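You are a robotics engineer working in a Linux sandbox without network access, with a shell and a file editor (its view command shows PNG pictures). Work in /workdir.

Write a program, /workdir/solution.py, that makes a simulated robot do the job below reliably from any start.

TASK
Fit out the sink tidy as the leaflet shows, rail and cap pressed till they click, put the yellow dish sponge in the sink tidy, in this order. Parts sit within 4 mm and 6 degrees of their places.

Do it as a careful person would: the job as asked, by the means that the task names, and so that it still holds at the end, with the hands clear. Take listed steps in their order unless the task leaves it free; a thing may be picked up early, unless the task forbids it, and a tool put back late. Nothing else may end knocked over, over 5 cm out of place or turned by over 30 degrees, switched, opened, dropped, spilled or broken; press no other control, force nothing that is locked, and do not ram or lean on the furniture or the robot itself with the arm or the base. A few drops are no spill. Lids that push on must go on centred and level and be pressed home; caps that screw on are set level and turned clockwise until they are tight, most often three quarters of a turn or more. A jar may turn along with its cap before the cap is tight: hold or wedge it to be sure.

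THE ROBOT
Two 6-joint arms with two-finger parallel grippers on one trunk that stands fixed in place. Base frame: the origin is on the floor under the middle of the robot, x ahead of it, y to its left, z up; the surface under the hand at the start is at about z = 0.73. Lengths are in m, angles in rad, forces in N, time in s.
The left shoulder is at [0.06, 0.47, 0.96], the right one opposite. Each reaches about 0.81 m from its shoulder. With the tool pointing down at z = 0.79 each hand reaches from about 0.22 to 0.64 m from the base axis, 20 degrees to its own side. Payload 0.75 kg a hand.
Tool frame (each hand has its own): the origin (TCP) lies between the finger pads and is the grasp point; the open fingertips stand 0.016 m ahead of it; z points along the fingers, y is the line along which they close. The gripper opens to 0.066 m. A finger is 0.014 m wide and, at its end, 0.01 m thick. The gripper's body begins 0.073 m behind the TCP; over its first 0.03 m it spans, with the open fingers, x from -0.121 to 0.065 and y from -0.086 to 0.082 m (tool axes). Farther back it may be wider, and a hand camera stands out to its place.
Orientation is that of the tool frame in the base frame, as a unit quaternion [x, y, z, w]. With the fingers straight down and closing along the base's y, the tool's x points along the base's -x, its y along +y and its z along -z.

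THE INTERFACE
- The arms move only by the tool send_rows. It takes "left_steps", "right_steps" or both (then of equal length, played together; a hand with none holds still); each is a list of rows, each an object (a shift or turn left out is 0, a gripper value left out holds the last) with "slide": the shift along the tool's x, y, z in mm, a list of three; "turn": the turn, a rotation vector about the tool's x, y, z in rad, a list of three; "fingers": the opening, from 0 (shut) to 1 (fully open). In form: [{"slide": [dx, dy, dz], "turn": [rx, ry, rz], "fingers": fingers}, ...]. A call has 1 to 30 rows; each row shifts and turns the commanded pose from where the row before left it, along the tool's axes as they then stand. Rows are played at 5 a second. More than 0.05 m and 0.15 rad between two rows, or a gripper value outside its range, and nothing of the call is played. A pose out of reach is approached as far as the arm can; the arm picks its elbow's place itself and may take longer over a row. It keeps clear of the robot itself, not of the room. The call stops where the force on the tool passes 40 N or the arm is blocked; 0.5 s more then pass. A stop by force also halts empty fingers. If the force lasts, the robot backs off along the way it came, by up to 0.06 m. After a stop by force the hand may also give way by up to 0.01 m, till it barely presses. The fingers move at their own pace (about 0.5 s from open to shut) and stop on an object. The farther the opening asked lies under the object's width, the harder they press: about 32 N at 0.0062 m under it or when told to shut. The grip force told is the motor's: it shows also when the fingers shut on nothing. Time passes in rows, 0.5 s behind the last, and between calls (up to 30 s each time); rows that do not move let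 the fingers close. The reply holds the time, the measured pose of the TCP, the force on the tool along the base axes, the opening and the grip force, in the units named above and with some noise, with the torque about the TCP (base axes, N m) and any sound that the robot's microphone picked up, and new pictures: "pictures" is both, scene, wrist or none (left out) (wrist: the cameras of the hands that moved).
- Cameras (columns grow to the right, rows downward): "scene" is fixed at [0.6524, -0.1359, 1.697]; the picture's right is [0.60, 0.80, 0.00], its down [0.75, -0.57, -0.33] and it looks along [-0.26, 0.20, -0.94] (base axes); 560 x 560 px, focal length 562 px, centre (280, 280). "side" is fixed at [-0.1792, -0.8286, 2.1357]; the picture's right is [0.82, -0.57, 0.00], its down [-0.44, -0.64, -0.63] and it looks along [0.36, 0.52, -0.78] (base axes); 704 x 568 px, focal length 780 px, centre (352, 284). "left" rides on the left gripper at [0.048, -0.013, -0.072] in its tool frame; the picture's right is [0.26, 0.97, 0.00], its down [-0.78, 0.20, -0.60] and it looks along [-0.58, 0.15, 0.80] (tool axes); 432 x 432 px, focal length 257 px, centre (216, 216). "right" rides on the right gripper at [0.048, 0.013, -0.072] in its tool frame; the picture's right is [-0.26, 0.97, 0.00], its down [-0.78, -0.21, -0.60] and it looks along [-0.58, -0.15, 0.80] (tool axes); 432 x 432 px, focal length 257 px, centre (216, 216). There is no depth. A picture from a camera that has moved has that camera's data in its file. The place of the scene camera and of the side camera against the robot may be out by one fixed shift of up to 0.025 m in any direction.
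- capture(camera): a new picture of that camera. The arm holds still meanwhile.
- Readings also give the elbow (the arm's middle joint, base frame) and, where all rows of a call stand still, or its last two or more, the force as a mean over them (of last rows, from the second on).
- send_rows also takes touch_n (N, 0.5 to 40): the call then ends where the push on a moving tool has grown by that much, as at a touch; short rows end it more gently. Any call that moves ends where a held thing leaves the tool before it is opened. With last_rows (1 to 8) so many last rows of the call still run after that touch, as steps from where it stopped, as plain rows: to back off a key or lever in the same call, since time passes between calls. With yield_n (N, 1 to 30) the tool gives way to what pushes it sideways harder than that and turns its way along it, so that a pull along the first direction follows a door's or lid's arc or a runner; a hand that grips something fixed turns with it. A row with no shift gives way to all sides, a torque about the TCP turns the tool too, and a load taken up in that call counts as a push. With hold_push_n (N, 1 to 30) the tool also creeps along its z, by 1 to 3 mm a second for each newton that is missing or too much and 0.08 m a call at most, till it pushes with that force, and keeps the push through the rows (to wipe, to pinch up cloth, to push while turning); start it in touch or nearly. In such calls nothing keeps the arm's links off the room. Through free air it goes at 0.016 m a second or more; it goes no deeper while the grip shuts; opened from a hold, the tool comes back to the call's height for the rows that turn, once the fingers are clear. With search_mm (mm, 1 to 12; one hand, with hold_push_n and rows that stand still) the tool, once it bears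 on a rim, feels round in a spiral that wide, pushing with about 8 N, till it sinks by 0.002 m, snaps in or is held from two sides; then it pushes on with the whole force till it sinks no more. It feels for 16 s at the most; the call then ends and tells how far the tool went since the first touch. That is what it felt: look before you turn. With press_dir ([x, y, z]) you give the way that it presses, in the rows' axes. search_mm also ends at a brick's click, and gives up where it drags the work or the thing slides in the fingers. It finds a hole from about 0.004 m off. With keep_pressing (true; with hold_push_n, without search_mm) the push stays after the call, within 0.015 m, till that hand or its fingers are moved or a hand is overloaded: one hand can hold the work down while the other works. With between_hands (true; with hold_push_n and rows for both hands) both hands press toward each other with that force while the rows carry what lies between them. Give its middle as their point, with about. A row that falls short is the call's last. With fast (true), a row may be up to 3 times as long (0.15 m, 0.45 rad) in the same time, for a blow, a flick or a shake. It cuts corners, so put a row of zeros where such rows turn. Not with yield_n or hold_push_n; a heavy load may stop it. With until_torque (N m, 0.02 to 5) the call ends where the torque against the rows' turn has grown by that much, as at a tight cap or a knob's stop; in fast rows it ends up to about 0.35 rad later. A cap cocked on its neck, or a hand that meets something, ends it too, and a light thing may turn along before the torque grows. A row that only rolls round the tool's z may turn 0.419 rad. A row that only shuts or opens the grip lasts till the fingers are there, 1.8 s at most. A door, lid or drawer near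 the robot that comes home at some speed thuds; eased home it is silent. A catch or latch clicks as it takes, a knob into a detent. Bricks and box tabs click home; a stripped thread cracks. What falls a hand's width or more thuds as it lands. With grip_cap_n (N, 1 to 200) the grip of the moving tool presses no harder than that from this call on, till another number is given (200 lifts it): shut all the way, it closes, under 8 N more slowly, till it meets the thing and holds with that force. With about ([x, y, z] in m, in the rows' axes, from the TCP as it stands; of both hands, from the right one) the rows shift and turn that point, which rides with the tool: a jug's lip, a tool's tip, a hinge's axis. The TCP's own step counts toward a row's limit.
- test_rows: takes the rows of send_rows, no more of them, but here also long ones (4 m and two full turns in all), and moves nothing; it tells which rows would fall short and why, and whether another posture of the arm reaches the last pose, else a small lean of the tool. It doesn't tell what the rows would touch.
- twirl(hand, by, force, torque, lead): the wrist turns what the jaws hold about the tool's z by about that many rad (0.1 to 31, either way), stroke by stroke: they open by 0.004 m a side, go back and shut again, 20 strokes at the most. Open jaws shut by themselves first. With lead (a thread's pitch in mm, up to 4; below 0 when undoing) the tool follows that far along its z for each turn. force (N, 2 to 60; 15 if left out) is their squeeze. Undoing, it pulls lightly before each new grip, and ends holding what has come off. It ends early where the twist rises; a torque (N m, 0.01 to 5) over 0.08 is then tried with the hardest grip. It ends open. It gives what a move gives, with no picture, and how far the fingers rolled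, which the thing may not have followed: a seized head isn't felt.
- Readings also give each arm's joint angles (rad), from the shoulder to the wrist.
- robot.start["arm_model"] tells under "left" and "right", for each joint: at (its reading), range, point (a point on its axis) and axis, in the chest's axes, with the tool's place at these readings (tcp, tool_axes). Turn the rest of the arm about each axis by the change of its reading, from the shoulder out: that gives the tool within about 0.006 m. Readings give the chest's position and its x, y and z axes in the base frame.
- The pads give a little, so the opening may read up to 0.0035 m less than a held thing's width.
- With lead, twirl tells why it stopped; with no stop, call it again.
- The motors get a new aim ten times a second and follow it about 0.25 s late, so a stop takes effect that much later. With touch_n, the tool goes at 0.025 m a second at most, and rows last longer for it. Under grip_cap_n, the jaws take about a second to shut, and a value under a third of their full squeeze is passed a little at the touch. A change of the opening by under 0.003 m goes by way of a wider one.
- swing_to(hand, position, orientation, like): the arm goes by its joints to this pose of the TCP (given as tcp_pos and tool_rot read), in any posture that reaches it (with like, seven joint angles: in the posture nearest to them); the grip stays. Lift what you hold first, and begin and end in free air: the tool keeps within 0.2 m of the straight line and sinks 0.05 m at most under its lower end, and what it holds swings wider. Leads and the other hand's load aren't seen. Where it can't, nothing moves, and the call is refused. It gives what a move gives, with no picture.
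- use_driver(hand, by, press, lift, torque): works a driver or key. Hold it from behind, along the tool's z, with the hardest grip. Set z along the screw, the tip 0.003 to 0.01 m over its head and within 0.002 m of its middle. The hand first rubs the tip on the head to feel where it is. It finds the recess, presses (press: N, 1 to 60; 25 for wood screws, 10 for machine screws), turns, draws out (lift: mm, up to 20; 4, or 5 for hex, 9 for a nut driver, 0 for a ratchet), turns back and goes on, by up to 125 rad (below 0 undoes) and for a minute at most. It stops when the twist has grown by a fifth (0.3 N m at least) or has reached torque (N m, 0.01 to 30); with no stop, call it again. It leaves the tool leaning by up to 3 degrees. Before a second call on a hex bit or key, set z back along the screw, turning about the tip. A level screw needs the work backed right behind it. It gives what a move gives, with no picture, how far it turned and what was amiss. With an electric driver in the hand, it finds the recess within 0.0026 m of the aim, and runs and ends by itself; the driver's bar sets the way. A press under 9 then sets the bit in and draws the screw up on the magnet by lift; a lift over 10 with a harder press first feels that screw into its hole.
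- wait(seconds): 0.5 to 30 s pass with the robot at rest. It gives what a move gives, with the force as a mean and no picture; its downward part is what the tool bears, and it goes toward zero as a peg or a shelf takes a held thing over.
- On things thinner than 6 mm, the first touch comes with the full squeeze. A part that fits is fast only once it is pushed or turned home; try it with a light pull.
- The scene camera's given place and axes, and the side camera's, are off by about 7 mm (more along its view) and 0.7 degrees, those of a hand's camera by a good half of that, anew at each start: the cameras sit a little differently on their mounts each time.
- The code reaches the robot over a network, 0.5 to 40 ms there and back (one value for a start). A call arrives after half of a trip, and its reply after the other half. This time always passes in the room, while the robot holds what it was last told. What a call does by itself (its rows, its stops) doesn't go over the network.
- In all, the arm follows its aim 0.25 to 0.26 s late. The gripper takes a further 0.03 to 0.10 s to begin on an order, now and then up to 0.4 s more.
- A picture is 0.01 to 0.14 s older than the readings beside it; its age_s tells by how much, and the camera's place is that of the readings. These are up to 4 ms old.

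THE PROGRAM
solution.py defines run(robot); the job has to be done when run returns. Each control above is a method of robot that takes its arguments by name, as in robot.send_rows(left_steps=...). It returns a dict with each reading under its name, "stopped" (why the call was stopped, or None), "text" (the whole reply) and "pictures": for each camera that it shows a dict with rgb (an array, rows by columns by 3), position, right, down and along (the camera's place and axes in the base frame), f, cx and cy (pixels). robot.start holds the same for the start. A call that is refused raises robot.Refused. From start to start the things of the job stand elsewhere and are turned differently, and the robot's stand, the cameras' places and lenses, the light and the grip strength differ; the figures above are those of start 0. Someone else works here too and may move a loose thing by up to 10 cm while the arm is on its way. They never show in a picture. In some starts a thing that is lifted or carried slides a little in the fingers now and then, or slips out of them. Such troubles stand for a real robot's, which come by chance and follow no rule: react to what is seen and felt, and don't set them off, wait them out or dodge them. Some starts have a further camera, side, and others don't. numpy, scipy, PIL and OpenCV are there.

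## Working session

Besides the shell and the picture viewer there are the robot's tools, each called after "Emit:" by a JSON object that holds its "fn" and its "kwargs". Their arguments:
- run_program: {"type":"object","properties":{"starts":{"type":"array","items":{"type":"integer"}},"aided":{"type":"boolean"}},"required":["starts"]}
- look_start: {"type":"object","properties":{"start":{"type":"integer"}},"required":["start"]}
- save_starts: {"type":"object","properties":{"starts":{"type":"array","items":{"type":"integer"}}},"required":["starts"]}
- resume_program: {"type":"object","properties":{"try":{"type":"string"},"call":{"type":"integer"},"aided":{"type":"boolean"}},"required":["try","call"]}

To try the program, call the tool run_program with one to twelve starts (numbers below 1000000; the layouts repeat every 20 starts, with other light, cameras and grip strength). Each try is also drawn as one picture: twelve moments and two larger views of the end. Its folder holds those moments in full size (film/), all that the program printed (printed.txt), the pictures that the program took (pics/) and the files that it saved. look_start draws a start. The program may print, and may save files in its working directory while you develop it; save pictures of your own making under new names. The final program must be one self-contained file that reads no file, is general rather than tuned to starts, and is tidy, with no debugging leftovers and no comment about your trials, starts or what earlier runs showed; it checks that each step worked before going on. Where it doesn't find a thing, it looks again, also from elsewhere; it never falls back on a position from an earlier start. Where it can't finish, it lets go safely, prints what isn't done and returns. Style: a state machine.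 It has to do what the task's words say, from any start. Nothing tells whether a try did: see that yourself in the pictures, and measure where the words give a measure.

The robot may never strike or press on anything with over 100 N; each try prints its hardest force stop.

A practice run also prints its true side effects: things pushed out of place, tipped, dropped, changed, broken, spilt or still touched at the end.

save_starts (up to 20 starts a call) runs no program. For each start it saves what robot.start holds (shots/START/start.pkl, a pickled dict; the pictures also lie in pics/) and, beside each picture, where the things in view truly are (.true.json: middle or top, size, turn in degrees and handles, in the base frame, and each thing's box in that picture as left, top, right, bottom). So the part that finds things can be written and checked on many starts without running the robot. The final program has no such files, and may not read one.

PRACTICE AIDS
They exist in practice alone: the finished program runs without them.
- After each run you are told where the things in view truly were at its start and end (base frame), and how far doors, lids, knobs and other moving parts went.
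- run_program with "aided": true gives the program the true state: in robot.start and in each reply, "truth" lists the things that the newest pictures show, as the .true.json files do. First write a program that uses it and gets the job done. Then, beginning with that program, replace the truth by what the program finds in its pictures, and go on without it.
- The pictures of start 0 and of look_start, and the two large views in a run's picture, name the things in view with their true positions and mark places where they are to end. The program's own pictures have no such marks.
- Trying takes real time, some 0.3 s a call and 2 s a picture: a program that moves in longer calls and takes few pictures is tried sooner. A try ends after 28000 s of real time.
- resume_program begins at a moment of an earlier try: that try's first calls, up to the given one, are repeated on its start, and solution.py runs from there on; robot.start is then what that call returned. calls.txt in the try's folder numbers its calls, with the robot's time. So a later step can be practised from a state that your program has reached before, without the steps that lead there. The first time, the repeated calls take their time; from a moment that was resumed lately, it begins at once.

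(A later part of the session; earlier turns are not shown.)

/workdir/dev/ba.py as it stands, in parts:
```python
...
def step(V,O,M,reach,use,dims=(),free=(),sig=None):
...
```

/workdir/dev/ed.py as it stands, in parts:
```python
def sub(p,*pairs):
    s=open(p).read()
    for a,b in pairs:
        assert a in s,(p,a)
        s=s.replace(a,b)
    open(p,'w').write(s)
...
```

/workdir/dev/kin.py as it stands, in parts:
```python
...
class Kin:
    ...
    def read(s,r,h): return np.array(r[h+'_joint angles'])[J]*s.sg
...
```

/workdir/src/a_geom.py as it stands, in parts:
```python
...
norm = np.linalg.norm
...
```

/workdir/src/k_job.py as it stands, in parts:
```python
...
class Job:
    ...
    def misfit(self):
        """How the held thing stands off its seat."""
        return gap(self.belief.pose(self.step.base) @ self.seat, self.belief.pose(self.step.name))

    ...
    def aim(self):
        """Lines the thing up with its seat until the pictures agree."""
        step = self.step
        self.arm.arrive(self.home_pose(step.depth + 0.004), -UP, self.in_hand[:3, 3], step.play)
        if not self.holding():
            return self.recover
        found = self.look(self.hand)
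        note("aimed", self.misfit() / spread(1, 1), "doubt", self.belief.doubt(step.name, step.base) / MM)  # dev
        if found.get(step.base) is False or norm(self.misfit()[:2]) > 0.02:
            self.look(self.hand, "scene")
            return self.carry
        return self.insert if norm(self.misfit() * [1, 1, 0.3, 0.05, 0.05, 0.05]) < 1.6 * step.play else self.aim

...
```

```bash
cd /workdir && cat src/h_arm.py src/i_plan.py src/j_steps.py; cat build
```

```text
# ---------------------------------------------------------------- driving an arm

PLAY = np.array([0.004, 0.013, 0.009, 0.003, 0.003, 0.003])
STIFFNESS = np.array([43, 265, 227, 10.4, 37, 10.4])
FULL_WIDTH = 0.066
RUN_UP = 0.011


def between(hand, a, b, step):
    """Joint angles from a (left out) to b, close enough together to make one row each."""
    shares = np.linspace(0, 1, 2 + int(abs(b - a).max() / 0.03))
    poses = [forward(hand, a + s * (b - a)) for s in shares]
    gaps = [gap(A, B) for A, B in zip(poses, poses[1:])]
    cost = np.cumsum([0] + [max(norm(d[:3]) / step, norm(d[3:]) / 0.14, 1e-9) for d in gaps])
    return [a + s * (b - a) for s in np.interp(np.linspace(0, cost[-1], 1 + int(np.ceil(cost[-1])))[1:], cost, shares)]


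class Arm:
    """Drives one arm by joint angles, making up for its sag and the play in its joints."""

    def __init__(self, robot, belief, hand):
        self.robot, self.belief, self.hand = robot, belief, hand
        self.sag = np.array([0, -0.023, -0.01, 0, 0, 0])
        self.command = self.q + self.sag
        self.reply, self.heard = robot.start, []

    @property
    def q(self):
        return self.belief.joints[self.hand]

    @property
    def pose(self):
        return self.belief.pose(self.hand)

    @property
    def width(self):
        return self.belief.width[self.hand]

    def swing(self, q):
        T = forward(self.hand, q + self.sag)
        self.reply = self.robot.swing_to(hand=self.hand, position=list(T[:3, 3]),
                                         orientation=list(Rotation.from_matrix(T[:3, :3]).as_quat()))
        self.belief.take(self.reply)
        self.command = q + self.sag

    def send(self, rows, **options):
        """Plays the rows; tells whether all of them were played."""
        for k in range(0, len(rows), 30):
            self.reply = self.robot.send_rows(**{self.hand + "_steps": rows[k:k + 30]}, **options)
            self.belief.take(self.reply)
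            self.heard += [str(self.reply["heard"])] if self.reply.get("heard") else []
            if self.reply["stopped"]:
                self.command = self.q + self.sag
                return False
        return True

    def play(self, commands, step=0.04, rest=1, **options):
        rows = []
        for command in commands:
            for q in between(self.hand, self.command, command, step):
                change = inv(forward(self.hand, self.command)) @ forward(self.hand, q)
                rows.append({"slide": list(change[:3, 3] / MM), "turn": list(rotvec(change))})
                self.command = q
        return self.send(rows + [{"slide": [0, 0, 0]}] * rest, **options)

    def follow(self, path, step=0.04, learn=True, **options):
        """Goes through the joint angles of the path, taking up the play before each change of way."""
        commands, last, way = [], self.q, np.full(6, 9.0)
        for q in path:
            before, way = way, np.clip((q - last) / 0.0015, -1, 1)
            if abs(way - before).max() > 1:
                commands.append(last + self.sag + way * PLAY)
            commands.append(q + self.sag + way * PLAY)
            last = q
        done = self.play(commands, step, **options)
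        if done and learn:
            moved = abs(way) == 1
            self.sag[moved] = (self.command - way * PLAY - self.q)[moved]
        return done

    def line(self, *poses, **options):
        """Goes along straight lines through the given true poses of the tool."""
        path, start = [], self.pose
        for end in poses:
            change = gap(start, end)
            count = 1 + int(norm(change[:3]) / 0.015)
            path += [self.belief.joints_for(self.hand, nudge(start, change * (k + 1) / count)) for k in range(count)]
            start = end
        return self.follow(path, **options)

    def glide(self, start, end, step=0.0015):
        """Moves on slowly by the way between two poses, which leaves every joint's lag as it is."""
        change = gap(start, end)
        path = [self.belief.joints_for(self.hand, nudge(start, change * share)) for share in np.linspace(0, 1, 4)]
        return self.play([self.command + q - path[0] for q in path[1:]], step)

    def arrive(self, goal, way, point=(0, 0, 0), tolerance=1.0 * MM, tries=5):
        """Runs up to a pose along a way, each joint from one side, until a point of the tool is well in line."""
        q, back = (self.belief.joints_for(self.hand, shift(-distance * way) @ goal) for distance in (0, RUN_UP))
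        side = np.where(q < back, -1, 1)
        for _ in range(tries):
            lag = self.sag + side * PLAY
            if not (self.play([back + lag - side * (2 * PLAY + 0.005)], 0.015, rest=0)
                    and self.play([back + lag], 0.004, rest=0) and self.play([q + lag], 0.0015)):
                return False
            self.sag += 0.7 * (q - self.q)
            error = apply(self.pose, point) - apply(goal, point)
            note("  arrive", error / MM, gap(goal, self.pose)[3:] / DEG)  # dev
            if norm(error - 0.7 * way * (way @ error)) < tolerance:
                break
        return True

    def push(self, rest, force, point):
        """Aims so far past a resting command that the soft joints press straight down at a point of the tool."""
        J = lever(self.pose[:3, :3] @ point) @ links(self.hand, self.q + self.belief.offsets[self.hand])[3]
        return self.play([rest - force * J[2] / STIFFNESS], 0.004, rest=2)

    def grip(self, width, **options):
        return self.send([{"fingers": float(np.clip(width / FULL_WIDTH, 0, 1))}], **options)


# ---------------------------------------------------------------- planning

PARK = {hand: backward(hand, tool_pose((0.28, side * 0.45, 1.05), -side * 70 * DEG)) for hand, side in zip(HANDS, (1, -1))}
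OTHER = dict(zip(HANDS, HANDS[::-1]))
BERTH = {"leaflet": 0.01, "bowl": 0.004, "stand": 0.012, "arm": 0.025}
BACK_OFF = 0.07


def raised(T, height):
    return shift(0, 0, height) @ T


def backed(T, distance=BACK_OFF):
    return T @ shift(0, 0, -distance)


def within_reach(hand, T):
    wrist = T[:3, 3] - WRIST * T[:3, 2] - SHOULDER[hand]
    return shift(wrist * min(0, 0.58 / norm(wrist) - 1)) @ T


def strain(q):
    """How awkward a posture is; infinite if the arm cannot take it."""
    room = room_in_joints(q)
    if room < 0.03:
        return np.inf
    return 4 * max(0, 0.3 - room) + 2 * max(0, 1.0 - q[2]) ** 2 + 2 * max(0, 0.7 - q[4]) ** 2 + 0.1 * q[3] ** 2


def crowding(clearance):
    return np.inf if clearance < 0.002 else 2 * max(0, 1 - clearance / 0.015) ** 2


class Room:
    """What one hand must keep clear of, as points on the surfaces of things and of the other arm."""

    def __init__(self, belief, hand, without=()):
        self.belief, self.hand = belief, hand
        bodies = [(SHAPES[name], belief.pose(name), BERTH.get(name, 0)) for name in belief.things
                  if name not in without and belief.parent[name] != hand]
        bodies += [(shape, T, BERTH["arm"]) for shape, T in belief.robot_parts(OTHER[hand]).values()]
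        self.dots = np.vstack([apply(T, shape.dots) for shape, T, _ in bodies])
        self.berth = np.concatenate([np.full(len(shape.dots), berth) for shape, _, berth in bodies])

    def distance(self, shape, T):
        near = np.square(self.dots - apply(T, shape.middle)).sum(1) < (shape.radius + 0.06) ** 2
        return (shape.distance(apply(inv(T), self.dots[near])) - self.berth[near]).min() if near.any() else 0.05

    def clearance(self, q, width, load=None):
        """The least distance of the hand, and of a load (shape, pose in the hand), from all else."""
        parts = self.belief.robot_parts(self.hand, q, width)
        del parts[self.hand, "upper arm"]
        bodies = list(parts.values()) + ([(load[0], parts[self.hand, "gripper"][1] @ load[1])] if load else [])
        return min(min(self.distance(shape, T), 6 * (apply(T, shape.points)[:, 2].min() - TABLE_Z)) for shape, T in bodies)

    def route(self, goal, load=None):
        """Joint angles that lead to the goal, as low over the things as leaves good room."""
        hand, start, width = self.hand, self.belief.joints[self.hand], self.belief.width[self.hand]
        ends = [(forward(hand, q)[:3, 3], 0.8 * self.clearance(q, width, load)) for q in (start, goal)]

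        def lifted(q, z):
            T = forward(hand, q)
            return np.clip(backward(hand, within_reach(hand, raised(T, max(0, z - T[2, 3])))), LOWEST_JOINTS, HIGHEST_JOINTS)

        def slack(path, worst):
            least = 0
            for a, b in zip([start] + path, path):
                for q in between(hand, a, b, 0.02):
                    p = forward(hand, q)[:3, 3]
                    need = min(0.03, *(room + 0.25 * norm(p - end) for end, room in ends))
                    least = min(least, self.clearance(q, width, load) - need)
                    if least < worst:
                        return least
            return least
        best, most = None, -np.inf
        for detour in ([], [PARK[hand]]):
            for z in np.arange(min(p[2] for p, _ in ends), 1.12, 0.035):
                path = [lifted(start, z), *detour, lifted(goal, z), goal]
                room = slack(path, most)
                if room > most:
                    best, most = path, room
                if most > -0.002:
                    return best
        note("tight route", most)  # dev
        return best if most > -0.02 else None


def cheapest(options, extra, limit=np.inf):
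    """The least (cost, option) of options given as (first cost, option), with a dearer cost added where it matters."""
    best = (limit, None)
    for cost, option in sorted(options, key=lambda entry: entry[0]):
        if cost >= best[0]:
            break
        cost += extra(option)
        if cost < best[0]:
            best = (cost, option)
    return best if best[1] is not None else (np.inf, None)


def best_pose(room, poses, moves, width, limit=np.inf):
    """Of tool poses given as (cost, pose), the one from which the given small moves are made with most ease."""
    options = []
    for cost, T in poses:
        joints = [room.belief.joints_for(room.hand, T)]
        if strain(joints[0]) < np.inf:
            joints += [room.belief.joints_for(room.hand, move(T)) for move in moves]
            options.append((cost + max(map(strain, joints)), (T, joints)))
    cost, option = cheapest(options, lambda option: max(crowding(room.clearance(q, width)) for q in option[1]), limit)
    return cost, option and option[0]


# ---------------------------------------------------------------- the steps of the leaflet

def spins(count):
    return [pose(rz(2 * np.pi * k / count)) for k in range(count)]


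def seats(points, count, tilts=(0,), half_length=0):
    """Poses of a thing on its base, each with a cost for being tilted or off the first point."""
    return [((norm(np.subtract(point, points[0])) / 32) ** 2 + (tilt / 25) ** 2,
             shift(MM * (point + UP * half_length * abs(np.sin(tilt * DEG)))) @ spin @ pose(ry(tilt * DEG)))
            for point, spin, tilt in product(points, spins(count), tilts)]


def grasps(points, yaws=(0,), pitches=(-30, -15, 0, 10, 20, 30, 40), rolls=(0,)):
    """Tool poses in a thing's frame, each with a cost for its lean and for being off the first point."""
    return [(cost + (pitch / 45) ** 2 + (roll / 35) ** 2, tool_pose(T[:3, 3], yaw * DEG, pitch * DEG, roll * DEG))
            for (cost, T), yaw, pitch, roll in product(seats(points, 1), yaws, pitches, rolls)]


@dataclass
class Step:
    name: str
    base: str           # the thing that it goes into or onto, or None for the table
    seats: list         # (cost, pose on the base) when it is home
    symmetry: list
    grasps: list
    square: tuple       # its axes that shut fingers turn square to the line along which they close
    width: float        # between the fingers
    depth: float        # from first meeting the base to being home
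    play: float         # how well it has to be aimed
    clicks: bool = False
    squeeze: float = 200
    slack: tuple = (3.5 * MM, 5 * DEG)

    @property
    def wide(self):
        return min(self.width + 0.02, FULL_WIDTH)

    @property
    def loose(self):
        return self.width + 0.009

    def is_home(self, belief):
        if self.name not in belief.things or belief.parent[self.name] != self.base:
            return False
        local, (shift_limit, turn_limit) = belief.local[self.name], self.slack
        turn = wrap(yaw_of(local), np.pi) if self.name in ("grid", "rail") else 0
        return norm(local[:3, 3] - self.seats[0][1][:3, 3]) < shift_limit and np.hypot(tilt_of(local), turn) < turn_limit


STEPS = [
    Step("grid", "tidy", seats([(-31.1, 0, 5)], 2), spins(2), grasps([(87, 0, 53)], (90, -90)), (1, 2), 0.0116, 0.031, 1.2 * MM),
    Step("rail", "tidy", seats([(-31.1, 73.6, 7.5)], 2), spins(2),
         grasps([(0, 0, 111), (-30, 0, 111)], (0,), (-15, 0, 10, 20, 30, 40, 48), (-40, -28, -15, 0, 15, 28, 40)), (0,),
         0.0144, 0.0295, 1.0 * MM, clicks=True),
    Step("bottle", "tidy", seats([(94.5, 31.2, 5)], 24), spins(24), grasps([(0, 0, 68), (0, 0, 80)]), (2,), 0.0514, 0.031, 1.2 * MM),
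    Step("cap", "bottle", seats([(0, 0, 97.5)], 24), spins(24), grasps([(0, 0, 19)]), (2,), 0.0272, 0.0095, 1.0 * MM, clicks=True),
    Step("brush", "tidy", seats([(94.5, -31.2, 5)], 24), spins(24), grasps([(0, 0, 70)]), (2,), 0.0374, 0.031, 1.2 * MM),
    Step("sponge", "tidy", seats([(-31, 0, 12), (-45, 0, 12), (-15, 0, 12), (-45, 0, 22), (-15, 0, 22)], 24, (0, -25, 25), 43),
         spins(2), grasps([(0, 0, 29), (-15, 0, 29), (15, 0, 29)]), (0, 2), 0.054, 0.024, 4 * MM, squeeze=8,
         slack=(35 * MM, 25 * DEG)),
]
HOVER = 0.015
NEAR = 0.035
EASY = 3.0


def plan_place(room, step, grasp, limit=np.inf):
    """The cost and the tool pose of the easiest way to seat a thing that is held with this grasp."""
    base = room.belief.pose(step.base)
    return best_pose(room, [(cost, base @ seat @ grasp) for cost, seat in step.seats],
                     (lambda T: raised(T, step.depth + HOVER), backed), step.loose, limit)


def plan_pick(belief, step, limit=np.inf):
    """The cost, hand and grasp that make both taking and seating the thing easiest."""
    rooms = {hand: Room(belief, hand, without=[step.name]) for hand in HANDS}
    thing, best = belief.pose(step.name), (np.inf, None, None)
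    for lean, grasp in sorted(step.grasps, key=lambda entry: entry[0]):
        for hand, room in rooms.items():
            taking, T = best_pose(room, [(lean, thing @ spin @ grasp) for spin in step.symmetry],
                                  (backed, lambda T: raised(T, 0.05)), step.wide, limit)
            cost = taking + plan_place(room, step, grasp, limit - taking)[0] if taking < limit else np.inf
            if cost < limit:
                best, limit = (cost, hand, inv(thing) @ T), cost
    return best


def known_ground(belief):
    """The half-planes around all things' feet, within which there is sure to be table."""
    feet = [apply(belief.pose(name), SHAPES[name].points[SHAPES[name].points[:, 2] < 0.005]) for name in belief.things]
    return ConvexHull(np.vstack(feet)[:, :2]).equations


def free_spots(belief, name, ground):
    """Places on the known part of the table with room for a thing, from those that both hands reach best."""
    dots = np.vstack([apply(belief.pose(other), SHAPES[other].dots) for other in belief.things if other != name])[:, :2]
    radius, chosen = norm(SHAPES[name].points[:, :2], axis=1).max(), []
    spots = np.mgrid[0.2:0.7:0.02, -0.5:0.5:0.02].reshape(2, -1).T
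    spots = spots[(spots @ ground[:, :2].T + ground[:, 2]).max(1) < -radius]
    for spot in sorted(spots, key=lambda spot: max(norm(spot - SHOULDER[hand][:2]) for hand in HANDS)):
        if norm(dots - spot, axis=1).min() > radius + 0.02 and all(norm(spot - other) > 0.05 for other in chosen):
            chosen.append(spot)
    return [on_table(*spot) for spot in chosen[:8]]


def plan_move(belief, step, ground):
    """The step, hand and grasp for the next move: straight home, or to a spot from which that is easier."""
    least, hand, grasp = plan_pick(belief, step)
    best, before = (step, hand, grasp), belief.save()
    note("direct", step.name, least, hand)  # dev
    if least > EASY and step.name != "rail":
        least -= 0.5
        for spot in free_spots(belief, step.name, ground):
            belief.hang(step.name, None, spot, spread(1, 1))
            second = plan_pick(belief, step, min(least, EASY))[0]
            belief.restore(before)
            if second < least:
                detour = replace(step, base=None, seats=[(0, spot @ spin) for spin in step.symmetry], depth=0.01, clicks=False)
                first, hand, grasp = plan_pick(belief, detour, least - second)
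                note("detour", spot[:2, 3], first, second)  # dev
                if hand:
                    best, least = (detour, hand, grasp), first + second
    return best


#!/usr/bin/env python3
import sys,glob,re
s='\n\n\n'.join(open(f).read().strip('\n') for f in sorted(glob.glob('/workdir/src/*.py')))+'\n'
if sys.argv[1]=='dev':
    s+=open('/workdir/dev/tail.py').read()
    for f in sys.argv[2:]: s+='\n'+open(f).read()
else: s=''.join(l for l in s.splitlines(True) if not l.rstrip().endswith('# dev'))
compile(s,'solution.py','exec')
open('/workdir/solution.py','w').write(s);print(len(s.splitlines()),'lines')
```

```bash
cd /workdir && cat dev/ed.py && python3 - <<'E'
exec(open('dev/ed.py').read())
sub('src/k_job.py',("return self.insert if norm(self.misfit() * [1, 1, 0.3, 0.05, 0.05, 0.05]) < 1.6 * step.play else self.aim",
"return self.insert if norm(self.misfit() * [1, 1, 0, 0.05, 0.05, 0.05]) < 1.6 * step.play else self.aim"))
E
./build dev
```

```text
def sub(p,*pairs):
    s=open(p).read()
    for a,b in pairs:
        assert a in s,(p,a)
        s=s.replace(a,b)
    open(p,'w').write(s)
def cut(p,a,b,new):
    s=open(p).read();i=s.index(a);j=s.index(b,i) if b else len(s);open(p,'w').write(s[:i]+new+s[j:])
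1600 lines
```

Emit:
{"fn": "run_program", "kwargs": {"starts": [1,2,3,4,5,6], "aided": true}}

```text
start 1: the program ran to its end; ended at 479 s after 288 calls; force stops 0; side effects: none; picture: runs/018_start1/film.png
truly, at the start (base frame, m): sink tidy middle [0.383, -0.138, 0.748], turned -86.0 degrees; drain grid middle [0.585, -0.045, 0.76], turned 85.0 degrees; soap bottle middle [0.319, -0.343, 0.783], turned 93.0 degrees; pot brush middle [0.514, -0.234, 0.769], turned -104.0 degrees; cloth rail middle [0.603, -0.346, 0.799], turned -93.0 degrees; soap cap middle [0.515, -0.441, 0.743], turned 4.0 degrees; dish sponge middle [0.436, 0.163, 0.75]; sink tidy top [0.373, -0.108, 0.741], turned -86.0 degrees; steel bowl middle [0.432, 0.205, 0.767], turned -83.0 degrees; dish sponge middle [0.427, 0.246, 0.75]; rail block middle [0.603, -0.346, 0.75], turned -93.0 degrees; leaflet middle [0.779, -0.057, 0.863], turned -91.0 degrees
truly, at the end (base frame, m): sink tidy middle [0.383, -0.138, 0.748], turned -86.0 degrees; drain grid middle [0.373, -0.107, 0.765], turned 93.0 degrees; soap bottle middle [0.413, -0.229, 0.788], turned -86.0 degrees; pot brush middle [0.35, -0.234, 0.774], turned -125.0 degrees; cloth rail middle [0.446, -0.103, 0.799], turned -86.0 degrees; soap cap middle [0.413, -0.229, 0.846], turned 156.0 degrees; dish sponge middle [0.37, -0.097, 0.757]; sink tidy top [0.373, -0.108, 0.741], turned -86.0 degrees; dish sponge middle [0.427, 0.246, 0.75]; steel bowl middle [0.432, 0.205, 0.767], turned -83.0 degrees
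The tidy is fitted out and the sponge is in it.

start 2: the program ran to its end; ended at 523 s after 323 calls; force stops 0; side effects: none; picture: runs/018_start2/film.png
truly, at the start (base frame, m): sink tidy middle [0.353, 0.044, 0.748], turned -94.0 degrees; drain grid middle [0.519, 0.09, 0.76], turned -90.0 degrees; soap bottle middle [0.287, -0.173, 0.783], turned -168.0 degrees; pot brush middle [0.666, -0.216, 0.769], turned -129.0 degrees; cloth rail middle [0.513, -0.187, 0.799], turned -68.0 degrees; soap cap middle [0.313, -0.318, 0.743], turned -173.0 degrees; dish sponge middle [0.403, 0.328, 0.75]; sink tidy top [0.348, 0.076, 0.741], turned -94.0 degrees; steel bowl middle [0.393, 0.369, 0.767], turned -77.0 degrees; dish sponge middle [0.384, 0.41, 0.75]; rail block middle [0.513, -0.187, 0.75], turned -68.0 degrees; leaflet middle [0.699, 0.116, 0.863], turned -87.0 degrees
truly, at the end (base frame, m): sink tidy middle [0.354, 0.045, 0.748], turned -94.0 degrees; drain grid middle [0.349, 0.077, 0.765], turned -94.0 degrees; soap bottle middle [0.369, -0.051, 0.788], turned 40.0 degrees; pot brush middle [0.308, -0.044, 0.774], turned -147.0 degrees; cloth rail middle [0.421, 0.071, 0.799], turned -94.0 degrees; soap cap middle [0.369, -0.051, 0.846], turned -21.0 degrees; dish sponge middle [0.348, 0.076, 0.757]; sink tidy top [0.348, 0.077, 0.741], turned -94.0 degrees; dish sponge middle [0.384, 0.41, 0.75]; steel bowl middle [0.393, 0.369, 0.767], turned -77.0 degrees
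The tidy is fitted out and the sponge is in it.

start 3: the program ran to its end; ended at 460 s after 286 calls; force stops 0; side effects: none; picture: runs/018_start3/film.png
truly, at the start (base frame, m): sink tidy middle [0.4, -0.126, 0.748], turned -88.0 degrees; drain grid middle [0.569, -0.06, 0.76], turned -90.0 degrees; soap bottle middle [0.433, -0.405, 0.783], turned -99.0 degrees; pot brush middle [0.593, -0.445, 0.769], turned 23.0 degrees; cloth rail middle [0.593, -0.273, 0.799], turned -85.0 degrees; soap cap middle [0.293, -0.305, 0.743], turned -60.0 degrees; dish sponge middle [0.411, 0.149, 0.75]; sink tidy top [0.39, -0.096, 0.741], turned -88.0 degrees; steel bowl middle [0.412, 0.191, 0.767], turned -92.0 degrees; dish sponge middle [0.413, 0.233, 0.75]; leaflet middle [0.748, 0.063, 0.863], turned -87.0 degrees; rail block middle [0.593, -0.273, 0.75], turned -85.0 degrees
truly, at the end (base frame, m): sink tidy middle [0.4, -0.126, 0.748], turned -88.0 degrees; drain grid middle [0.391, -0.097, 0.765], turned -88.0 degrees; soap bottle middle [0.426, -0.22, 0.788], turned -53.0 degrees; pot brush middle [0.367, -0.223, 0.774], turned -69.0 degrees; cloth rail middle [0.464, -0.092, 0.799], turned -88.0 degrees; soap cap middle [0.426, -0.22, 0.846], turned -31.0 degrees; dish sponge middle [0.394, -0.097, 0.757]; sink tidy top [0.39, -0.096, 0.741], turned -88.0 degrees; dish sponge middle [0.413, 0.233, 0.75]; steel bowl middle [0.412, 0.191, 0.767], turned -92.0 degrees
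The tidy is fitted out and the sponge is in it.

start 4: the program ran to its end; ended at 499 s after 301 calls; force stops 0; side effects: none; picture: runs/018_start4/film.png
truly, at the start (base frame, m): sink tidy middle [0.383, 0.049, 0.748], turned -92.0 degrees; drain grid middle [0.569, 0.072, 0.76], turned -85.0 degrees; soap bottle middle [0.372, -0.169, 0.783], turned 101.0 degrees; pot brush middle [0.425, -0.251, 0.769], turned 81.0 degrees; cloth rail middle [0.582, -0.196, 0.799], turned -94.0 degrees; soap cap middle [0.45, -0.136, 0.743], turned 138.0 degrees; dish sponge middle [0.452, 0.307, 0.75]; sink tidy top [0.377, 0.081, 0.741], turned -92.0 degrees; steel bowl middle [0.443, 0.348, 0.767], turned -78.0 degrees; dish sponge middle [0.434, 0.389, 0.75]
truly, at the end (base frame, m): sink tidy middle [0.383, 0.049, 0.748], turned -92.0 degrees; drain grid middle [0.377, 0.08, 0.765], turned -92.0 degrees; soap bottle middle [0.403, -0.047, 0.788], turned -174.0 degrees; pot brush middle [0.339, -0.042, 0.774], turned -7.0 degrees; cloth rail middle [0.45, 0.077, 0.799], turned -93.0 degrees; soap cap middle [0.403, -0.047, 0.846], turned -36.0 degrees; dish sponge middle [0.374, 0.079, 0.757]; sink tidy top [0.377, 0.081, 0.741], turned -92.0 degrees; dish sponge middle [0.434, 0.389, 0.75]; steel bowl middle [0.443, 0.348, 0.767], turned -78.0 degrees
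The tidy is fitted out and the sponge is in it.

start 5: the program ran to its end; ended at 367 s after 217 calls; force stops 0; side effects: none; picture: runs/018_start5/film.png
truly, at the start (base frame, m): sink tidy middle [0.438, 0.106, 0.748], turned -101.0 degrees; drain grid middle [0.616, 0.149, 0.76], turned -92.0 degrees; soap bottle middle [0.414, -0.144, 0.783], turned -69.0 degrees; pot brush middle [0.546, -0.158, 0.769], turned -59.0 degrees; cloth rail middle [0.648, -0.159, 0.799], turned -85.0 degrees; soap cap middle [0.496, -0.236, 0.743], turned 14.0 degrees; dish sponge middle [0.491, 0.381, 0.75]; sink tidy top [0.435, 0.138, 0.741], turned -101.0 degrees; steel bowl middle [0.493, 0.423, 0.767], turned -92.0 degrees; dish sponge middle [0.494, 0.465, 0.75]
truly, at the end (base frame, m): sink tidy middle [0.433, 0.098, 0.748], turned -101.0 degrees; drain grid middle [0.43, 0.129, 0.765], turned -101.0 degrees; soap bottle middle [0.414, -0.144, 0.783], turned -69.0 degrees; pot brush middle [0.546, -0.158, 0.769], turned -59.0 degrees; cloth rail middle [0.414, 0.177, 0.777], turned -109.0 degrees; soap cap middle [0.496, -0.236, 0.743], turned 14.0 degrees; dish sponge middle [0.491, 0.381, 0.75]; sink tidy top [0.431, 0.13, 0.741], turned -101.0 degrees; steel bowl middle [0.493, 0.423, 0.767], turned -92.0 degrees; dish sponge middle [0.494, 0.465, 0.75]
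Not done: rail, bottle, cap, brush, sponge

start 6: the program ran to its end; ended at 69 s after 42 calls; force stops 0; side effects: none; picture: runs/018_start6/film.png
truly, at the start (base frame, m): sink tidy middle [0.415, -0.053, 0.748], turned -87.0 degrees; drain grid middle [0.588, -0.034, 0.76], turned -94.0 degrees; soap bottle middle [0.425, -0.305, 0.783], turned 136.0 degrees; pot brush middle [0.454, -0.397, 0.769], turned 148.0 degrees; cloth rail middle [0.608, -0.257, 0.799], turned -81.0 degrees; soap cap middle [0.521, -0.344, 0.743], turned -174.0 degrees; dish sponge middle [0.496, 0.205, 0.75]; sink tidy top [0.405, -0.023, 0.741], turned -87.0 degrees; steel bowl middle [0.501, 0.247, 0.767], turned -97.0 degrees; dish sponge middle [0.506, 0.288, 0.75]; rail block middle [0.608, -0.257, 0.75], turned -81.0 degrees
truly, at the end (base frame, m): sink tidy middle [0.415, -0.053, 0.748], turned -87.0 degrees; drain grid middle [0.585, -0.058, 0.76], turned -93.0 degrees; soap bottle middle [0.425, -0.305, 0.783], turned 136.0 degrees; pot brush middle [0.454, -0.397, 0.769], turned 148.0 degrees; cloth rail middle [0.608, -0.257, 0.799], turned -81.0 degrees; soap cap middle [0.521, -0.344, 0.743], turned -174.0 degrees; dish sponge middle [0.496, 0.205, 0.75]; sink tidy top [0.405, -0.023, 0.741], turned -87.0 degrees; dish sponge middle [0.506, 0.288, 0.75]; steel bowl middle [0.501, 0.247, 0.767], turned -97.0 degrees
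Not done: grid, rail, bottle, cap, brush, sponge
```

```bash
cd /workdir && python3 dev/sum.py 018; ./lg 018_start6 0 50
```

```text
1 | gri/r MOVED@16 grid | gri/l 0.5 | rai/r 1.0 | bot/r 1.4 | cap/r 0.5 | bru/r 1.5 | spo/l 28.5 END 479s 500s
2 | gri/l SLIP@29 SEEK@31 0.9 | rai/r 0.8 | bot/r 1.9 | cap/r 0.5 | bru/r 2.1 | spo/l 1.3 END 523s 549s
3 | gri/r 2.0 | rai/r 1.2 | bot/r 1.5 | cap/r F8 0.8 | bru/r 3.0 | spo/l 16.4 END 460s 498s
4 | gri/l 1.1 | rai/r 0.5 | bot/r 2.7 | cap/r F8 0.0 | bru/r 1.2 | spo/l 1.6 END 499s 532s
5 | gri/l 1.8 | rai/r SLIP@68 SEEK@73 MOVED@108 sponge WITHDRAW@152 WITHDRAW@174 SLIP@184 SEEK@189 GIVE_UP@217 END 367s 372s
6 | gri/r SLIP@33 SEEK@35 GIVE_UP@42 END 69s 86s
0 STATE survey grid left
5 STATE seek grid left
9   look#0 scene left right grid [2.2 3.7 0.1] 0
9 STATE choose grid left
11   support tidy 138/94 block 75/100 rail 66/98 sponge 23/100 grid 345/100 bottle 45/97 brush 14/100 cap 28/100
11   look#1 scene grid [1.9 3.5 0.2] 0
11 direct grid 1.41 right
11 STATE approach grid right
16   support tidy 151/92 block 166/100 rail 106/88 sponge 23/100 grid 937/99 bottle 44/97 brush 17/100 cap 28/100
16   look#2 right scene grid [3.7 4.5 0.1] 0
16 STATE line_up grid right
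19   arrive [-0.6 1.9 -0.5] [0.311 0.078 0.020]
22   arrive [-0.325 -0.812 -0.176] [-0.022 0.086 -0.068]
24   support tidy 50/86 block 115/99 rail 52/76 grid 547/96
24   look#3 right grid [3.4 4.3 0.0] 0
24 STATE take grid right
27   support tidy 14/71 block 85/100 rail 61/63 grid 439/98
27   look#4 right grid [3.4 4.3 0.0] 0
27 before shut [0.2 0.1 0.3 -0.1 0.4 0.1]
28 width 11.80
28 STATE lift grid right
32   support tidy 102/92 block 184/100 rail 117/89 sponge 23/100 grid 670/97 bottle 44/97 brush 17/100 cap 28/100
32   look#5 right scene grid [3.0 4.4 -0.0] 0
32 STATE carry grid right
33 STOPPED stopped in row 10 (right hand): the held thing left the tool; the commanded pose is now the measured one
33 TEXT stopped in row 10 (right hand) the held thing left the tool; the commanded pose is now the measured one
33 STATE recover grid right
33 SLIP [0.504 -0.011 0.821] []
35 STATE seek grid right
40   look#6 scene left right grid [4.2 3.5 0.1] 0
40 STATE choose grid right
42   support tidy 142/92 block 76/100 rail 63/98 sponge 23/100 bottle 44/97 brush 16/100 cap 28/100 grid 345/100
42   look#7 scene grid [4.1 3.5 0.2] 0
42 direct grid inf None
42 STATE give_up grid right
42 END real 86s
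```

View /workdir/runs/018_start1/film.png

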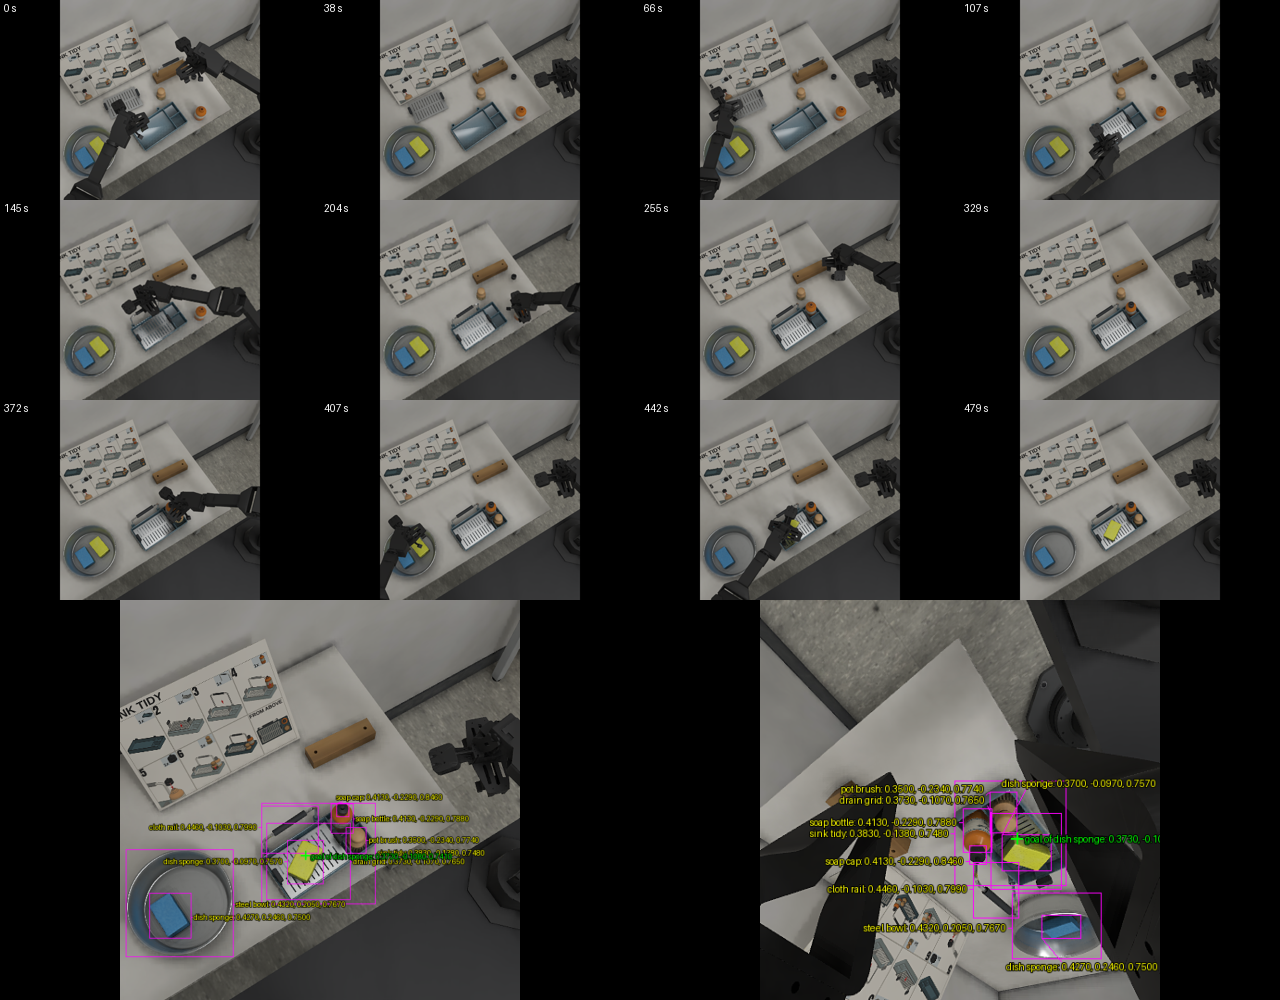

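```bash
cd /workdir && ./lg 018_start5 45 220 "support|arrive"
```

```text
47   look#9 left scene grid [-3.7 -1.3 0.4] 0
47 RESULT grid True [-0.5 -1.6 0.7 0.2 0.2 -0.3]
47 STATE choose grid left
50   look#10 scene grid [-3.8 -1.3 0.4] 0
50 direct rail 3.16 right
50 STATE approach rail right
55   look#11 right scene rail [-1.9 -0.4 -0.2] 0
55 STATE line_up rail right
63   look#12 right rail [-2.1 -0.7 -0.2] 0
63 STATE take rail right
66   look#13 right rail [-2.5 -1.2 -0.3] 0
66 before shut [0.3 2.4 0.0 0.3 -0.1 0.4]
67 width 13.80
67 STATE lift rail right
68 STOPPED stopped in row 13 (right hand): the held thing left the tool; the commanded pose is now the measured one
68 TEXT stopped in row 13 (right hand) the held thing left the tool; the commanded pose is now the measured one
68 STATE recover rail right
68 SLIP [0.652 -0.156 0.787] []
73   refind block 0 91 0.15
73   refind block 0.12 110 0.94
73   look#14 right scene rail [2.6 -2.2 0.4] -9
73 STATE seek rail right
78   look#15 scene left right rail [2.5 -1.7 -0.7] -10
78 STATE choose rail right
80   refind rail 0 83 0.30
80   refind rail 0.12 81 0.79
80   look#16 scene rail [-4.1 -1.2 -0.6] -1
80 direct rail 2.94 right
80 STATE approach rail right
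85   look#17 right scene rail [-3.6 -1.5 -0.7] -0
85 STATE line_up rail right
96   look#18 right rail [-3.4 -1.5 -0.5] -0
96 STATE take rail right
99   look#19 right rail [-3.7 -1.9 -0.4] -1
99 before shut [1.5 -0.3 -1.8 0.6 -0.3 0.1]
100 width 14.10
100 STATE lift rail right
104   look#20 right scene rail [-1.4 -0.4 -1.0] 0
104 STATE carry rail right
108   refind sponge 0 34 0.50
108   refind sponge 0.12 34 0.50
108   moved sponge [2.7 7.1 -8.6 3.2 -0.7 1.2]
108   look#21 right scene rail [-0.8 4.1 1.5] 1
108 STATE aim rail right
125   look#22 right rail [-1.5 2.5 -0.5] 0
125 aimed [-1.6 -0.9 31.2 -0.8 0.6 0.2] doubt 0.64
125 STATE aim rail right
139   look#23 right rail [-1.7 1.5 -1.2] 0
139 aimed [-0.4 -0.1 34.4 -0.1 0.3 -0.0] doubt 0.67
139 STATE insert rail right
140 sink 20.50 [1.8 2.1 25.1 0.4 -0.2 -0.0]
141 sink -1.00 [0.2 2.0 -0.1 0.4 0.1 0.1]
142 TEXT heard snap
143   look#24 right rail [-2.5 -0.2 -0.7] 0
143    seen [0.4 1.1 0.0 0.8 -0.2 0.1]
143 STATE press rail right
144 press 4 [1.5 -0.5 -0.5 0.1 -0.9 0.4] [-3.65, -3.74, 6.68] []
145 press 8 [2.3 -2.0 -0.9 -0.5 -1.5 0.8] [0.62, 1.77, 11.25] []
146 press 12 [1.8 -3.6 -1.7 -0.9 -1.8 1.2] [6.01, 7.78, 15.42] []
147 press 16 [1.9 -6.5 -2.1 -1.9 -2.1 1.5] [-3.7, -1.66, 18.39] []
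148 press 20 [2.0 -7.7 -2.5 -2.3 -2.3 1.8] [5.58, 8.64, 22.3] []
149 press 24 [0.6 -15.9 -8.9 -4.0 -2.3 2.4] [6.06, 8.99, 24.79] []
152   refind rail 0 142 0.24
152   refind rail 0.12 141 0.43
152   look#25 right rail [2.8 -7.4 -18.2] -2
152    seen [0.8 -7.9 -17.5 -0.8 1.0 -0.5]
152 STATE withdraw rail right
153 TEXT heard pop
156   refind rail 0 162 0.29
156   refind rail 0.12 177 0.33
156   look#26 right scene rail [0.6 -5.7 -15.1] -0
156 STATE aim rail right
161   refind rail 0 170 0.38
161   refind rail 0.12 167 0.39
161   look#27 right rail [0.7 -5.1 -15.8] 0
161 aimed [-0.7 0.2 32.8 0.2 0.3 0.3] doubt 1.07
161 STATE insert rail right
162 sink 20.50 [0.2 -0.5 19.1 -0.1 0.3 0.0]
163 sink -1.00 [3.5 4.6 12.3 1.0 -0.4 -0.1]
165   refind rail 0 153 0.24
165   refind rail 0.12 161 0.42
165   look#28 right rail [1.2 -5.0 -16.5] -0
165    seen [3.5 5.2 12.2 1.0 -0.3 -0.0]
165 STATE press rail right
166 press 4 [4.8 5.3 12.4 0.9 -1.0 0.5] [-3.19, -3.24, 10.84] []
167 press 8 [3.7 3.4 11.4 -0.2 -1.7 1.3] [-0.87, 0.09, 15.59] []
168 press 12 [1.0 1.2 10.0 -1.4 -2.3 2.1] [-3.72, -2.84, 19.79] []
169 press 16 [-15.2 -19.7 -37.3 -6.2 0.6 3.3] [1.92, 3.51, 8.71] []
170 press 20 [-16.9 -19.6 -38.7 -6.7 0.2 3.7] [1.85, 4.94, 11.94] []
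171 press 24 [-30.5 -26.5 -59.1 -9.2 0.8 5.2] [-0.29, 4.36, 11.26] []
174   refind rail 0 90 0.16
174   refind rail 0.12 124 0.06
174   look#29 right rail [-37.1 -10.4 -50.0] 2
174    seen [-10.0 -1.0 -26.3 -2.0 1.3 1.5]
174 STATE withdraw rail right
178   refind rail 0 150 0.07
178   refind rail 0.12 168 0.10
178   look#30 right scene rail [-35.9 -12.7 -48.8] 2
178 STATE aim rail right
184 STATE recover rail right
184 SLIP [0.501 0.118 0.771] []
186 TEXT heard thud, thud
189   refind rail 0 78 0.24
189   refind rail 0.12 71 0.25
189   look#31 right scene rail [238.7 -335.8 21.6] 4
189 STATE seek rail right
194   look#32 scene left right
199   look#33 scene left right
205   look#34 scene left right
211   look#35 scene left right
217   look#36 scene left right
217 STATE give_up rail right
217 END real 372s
```

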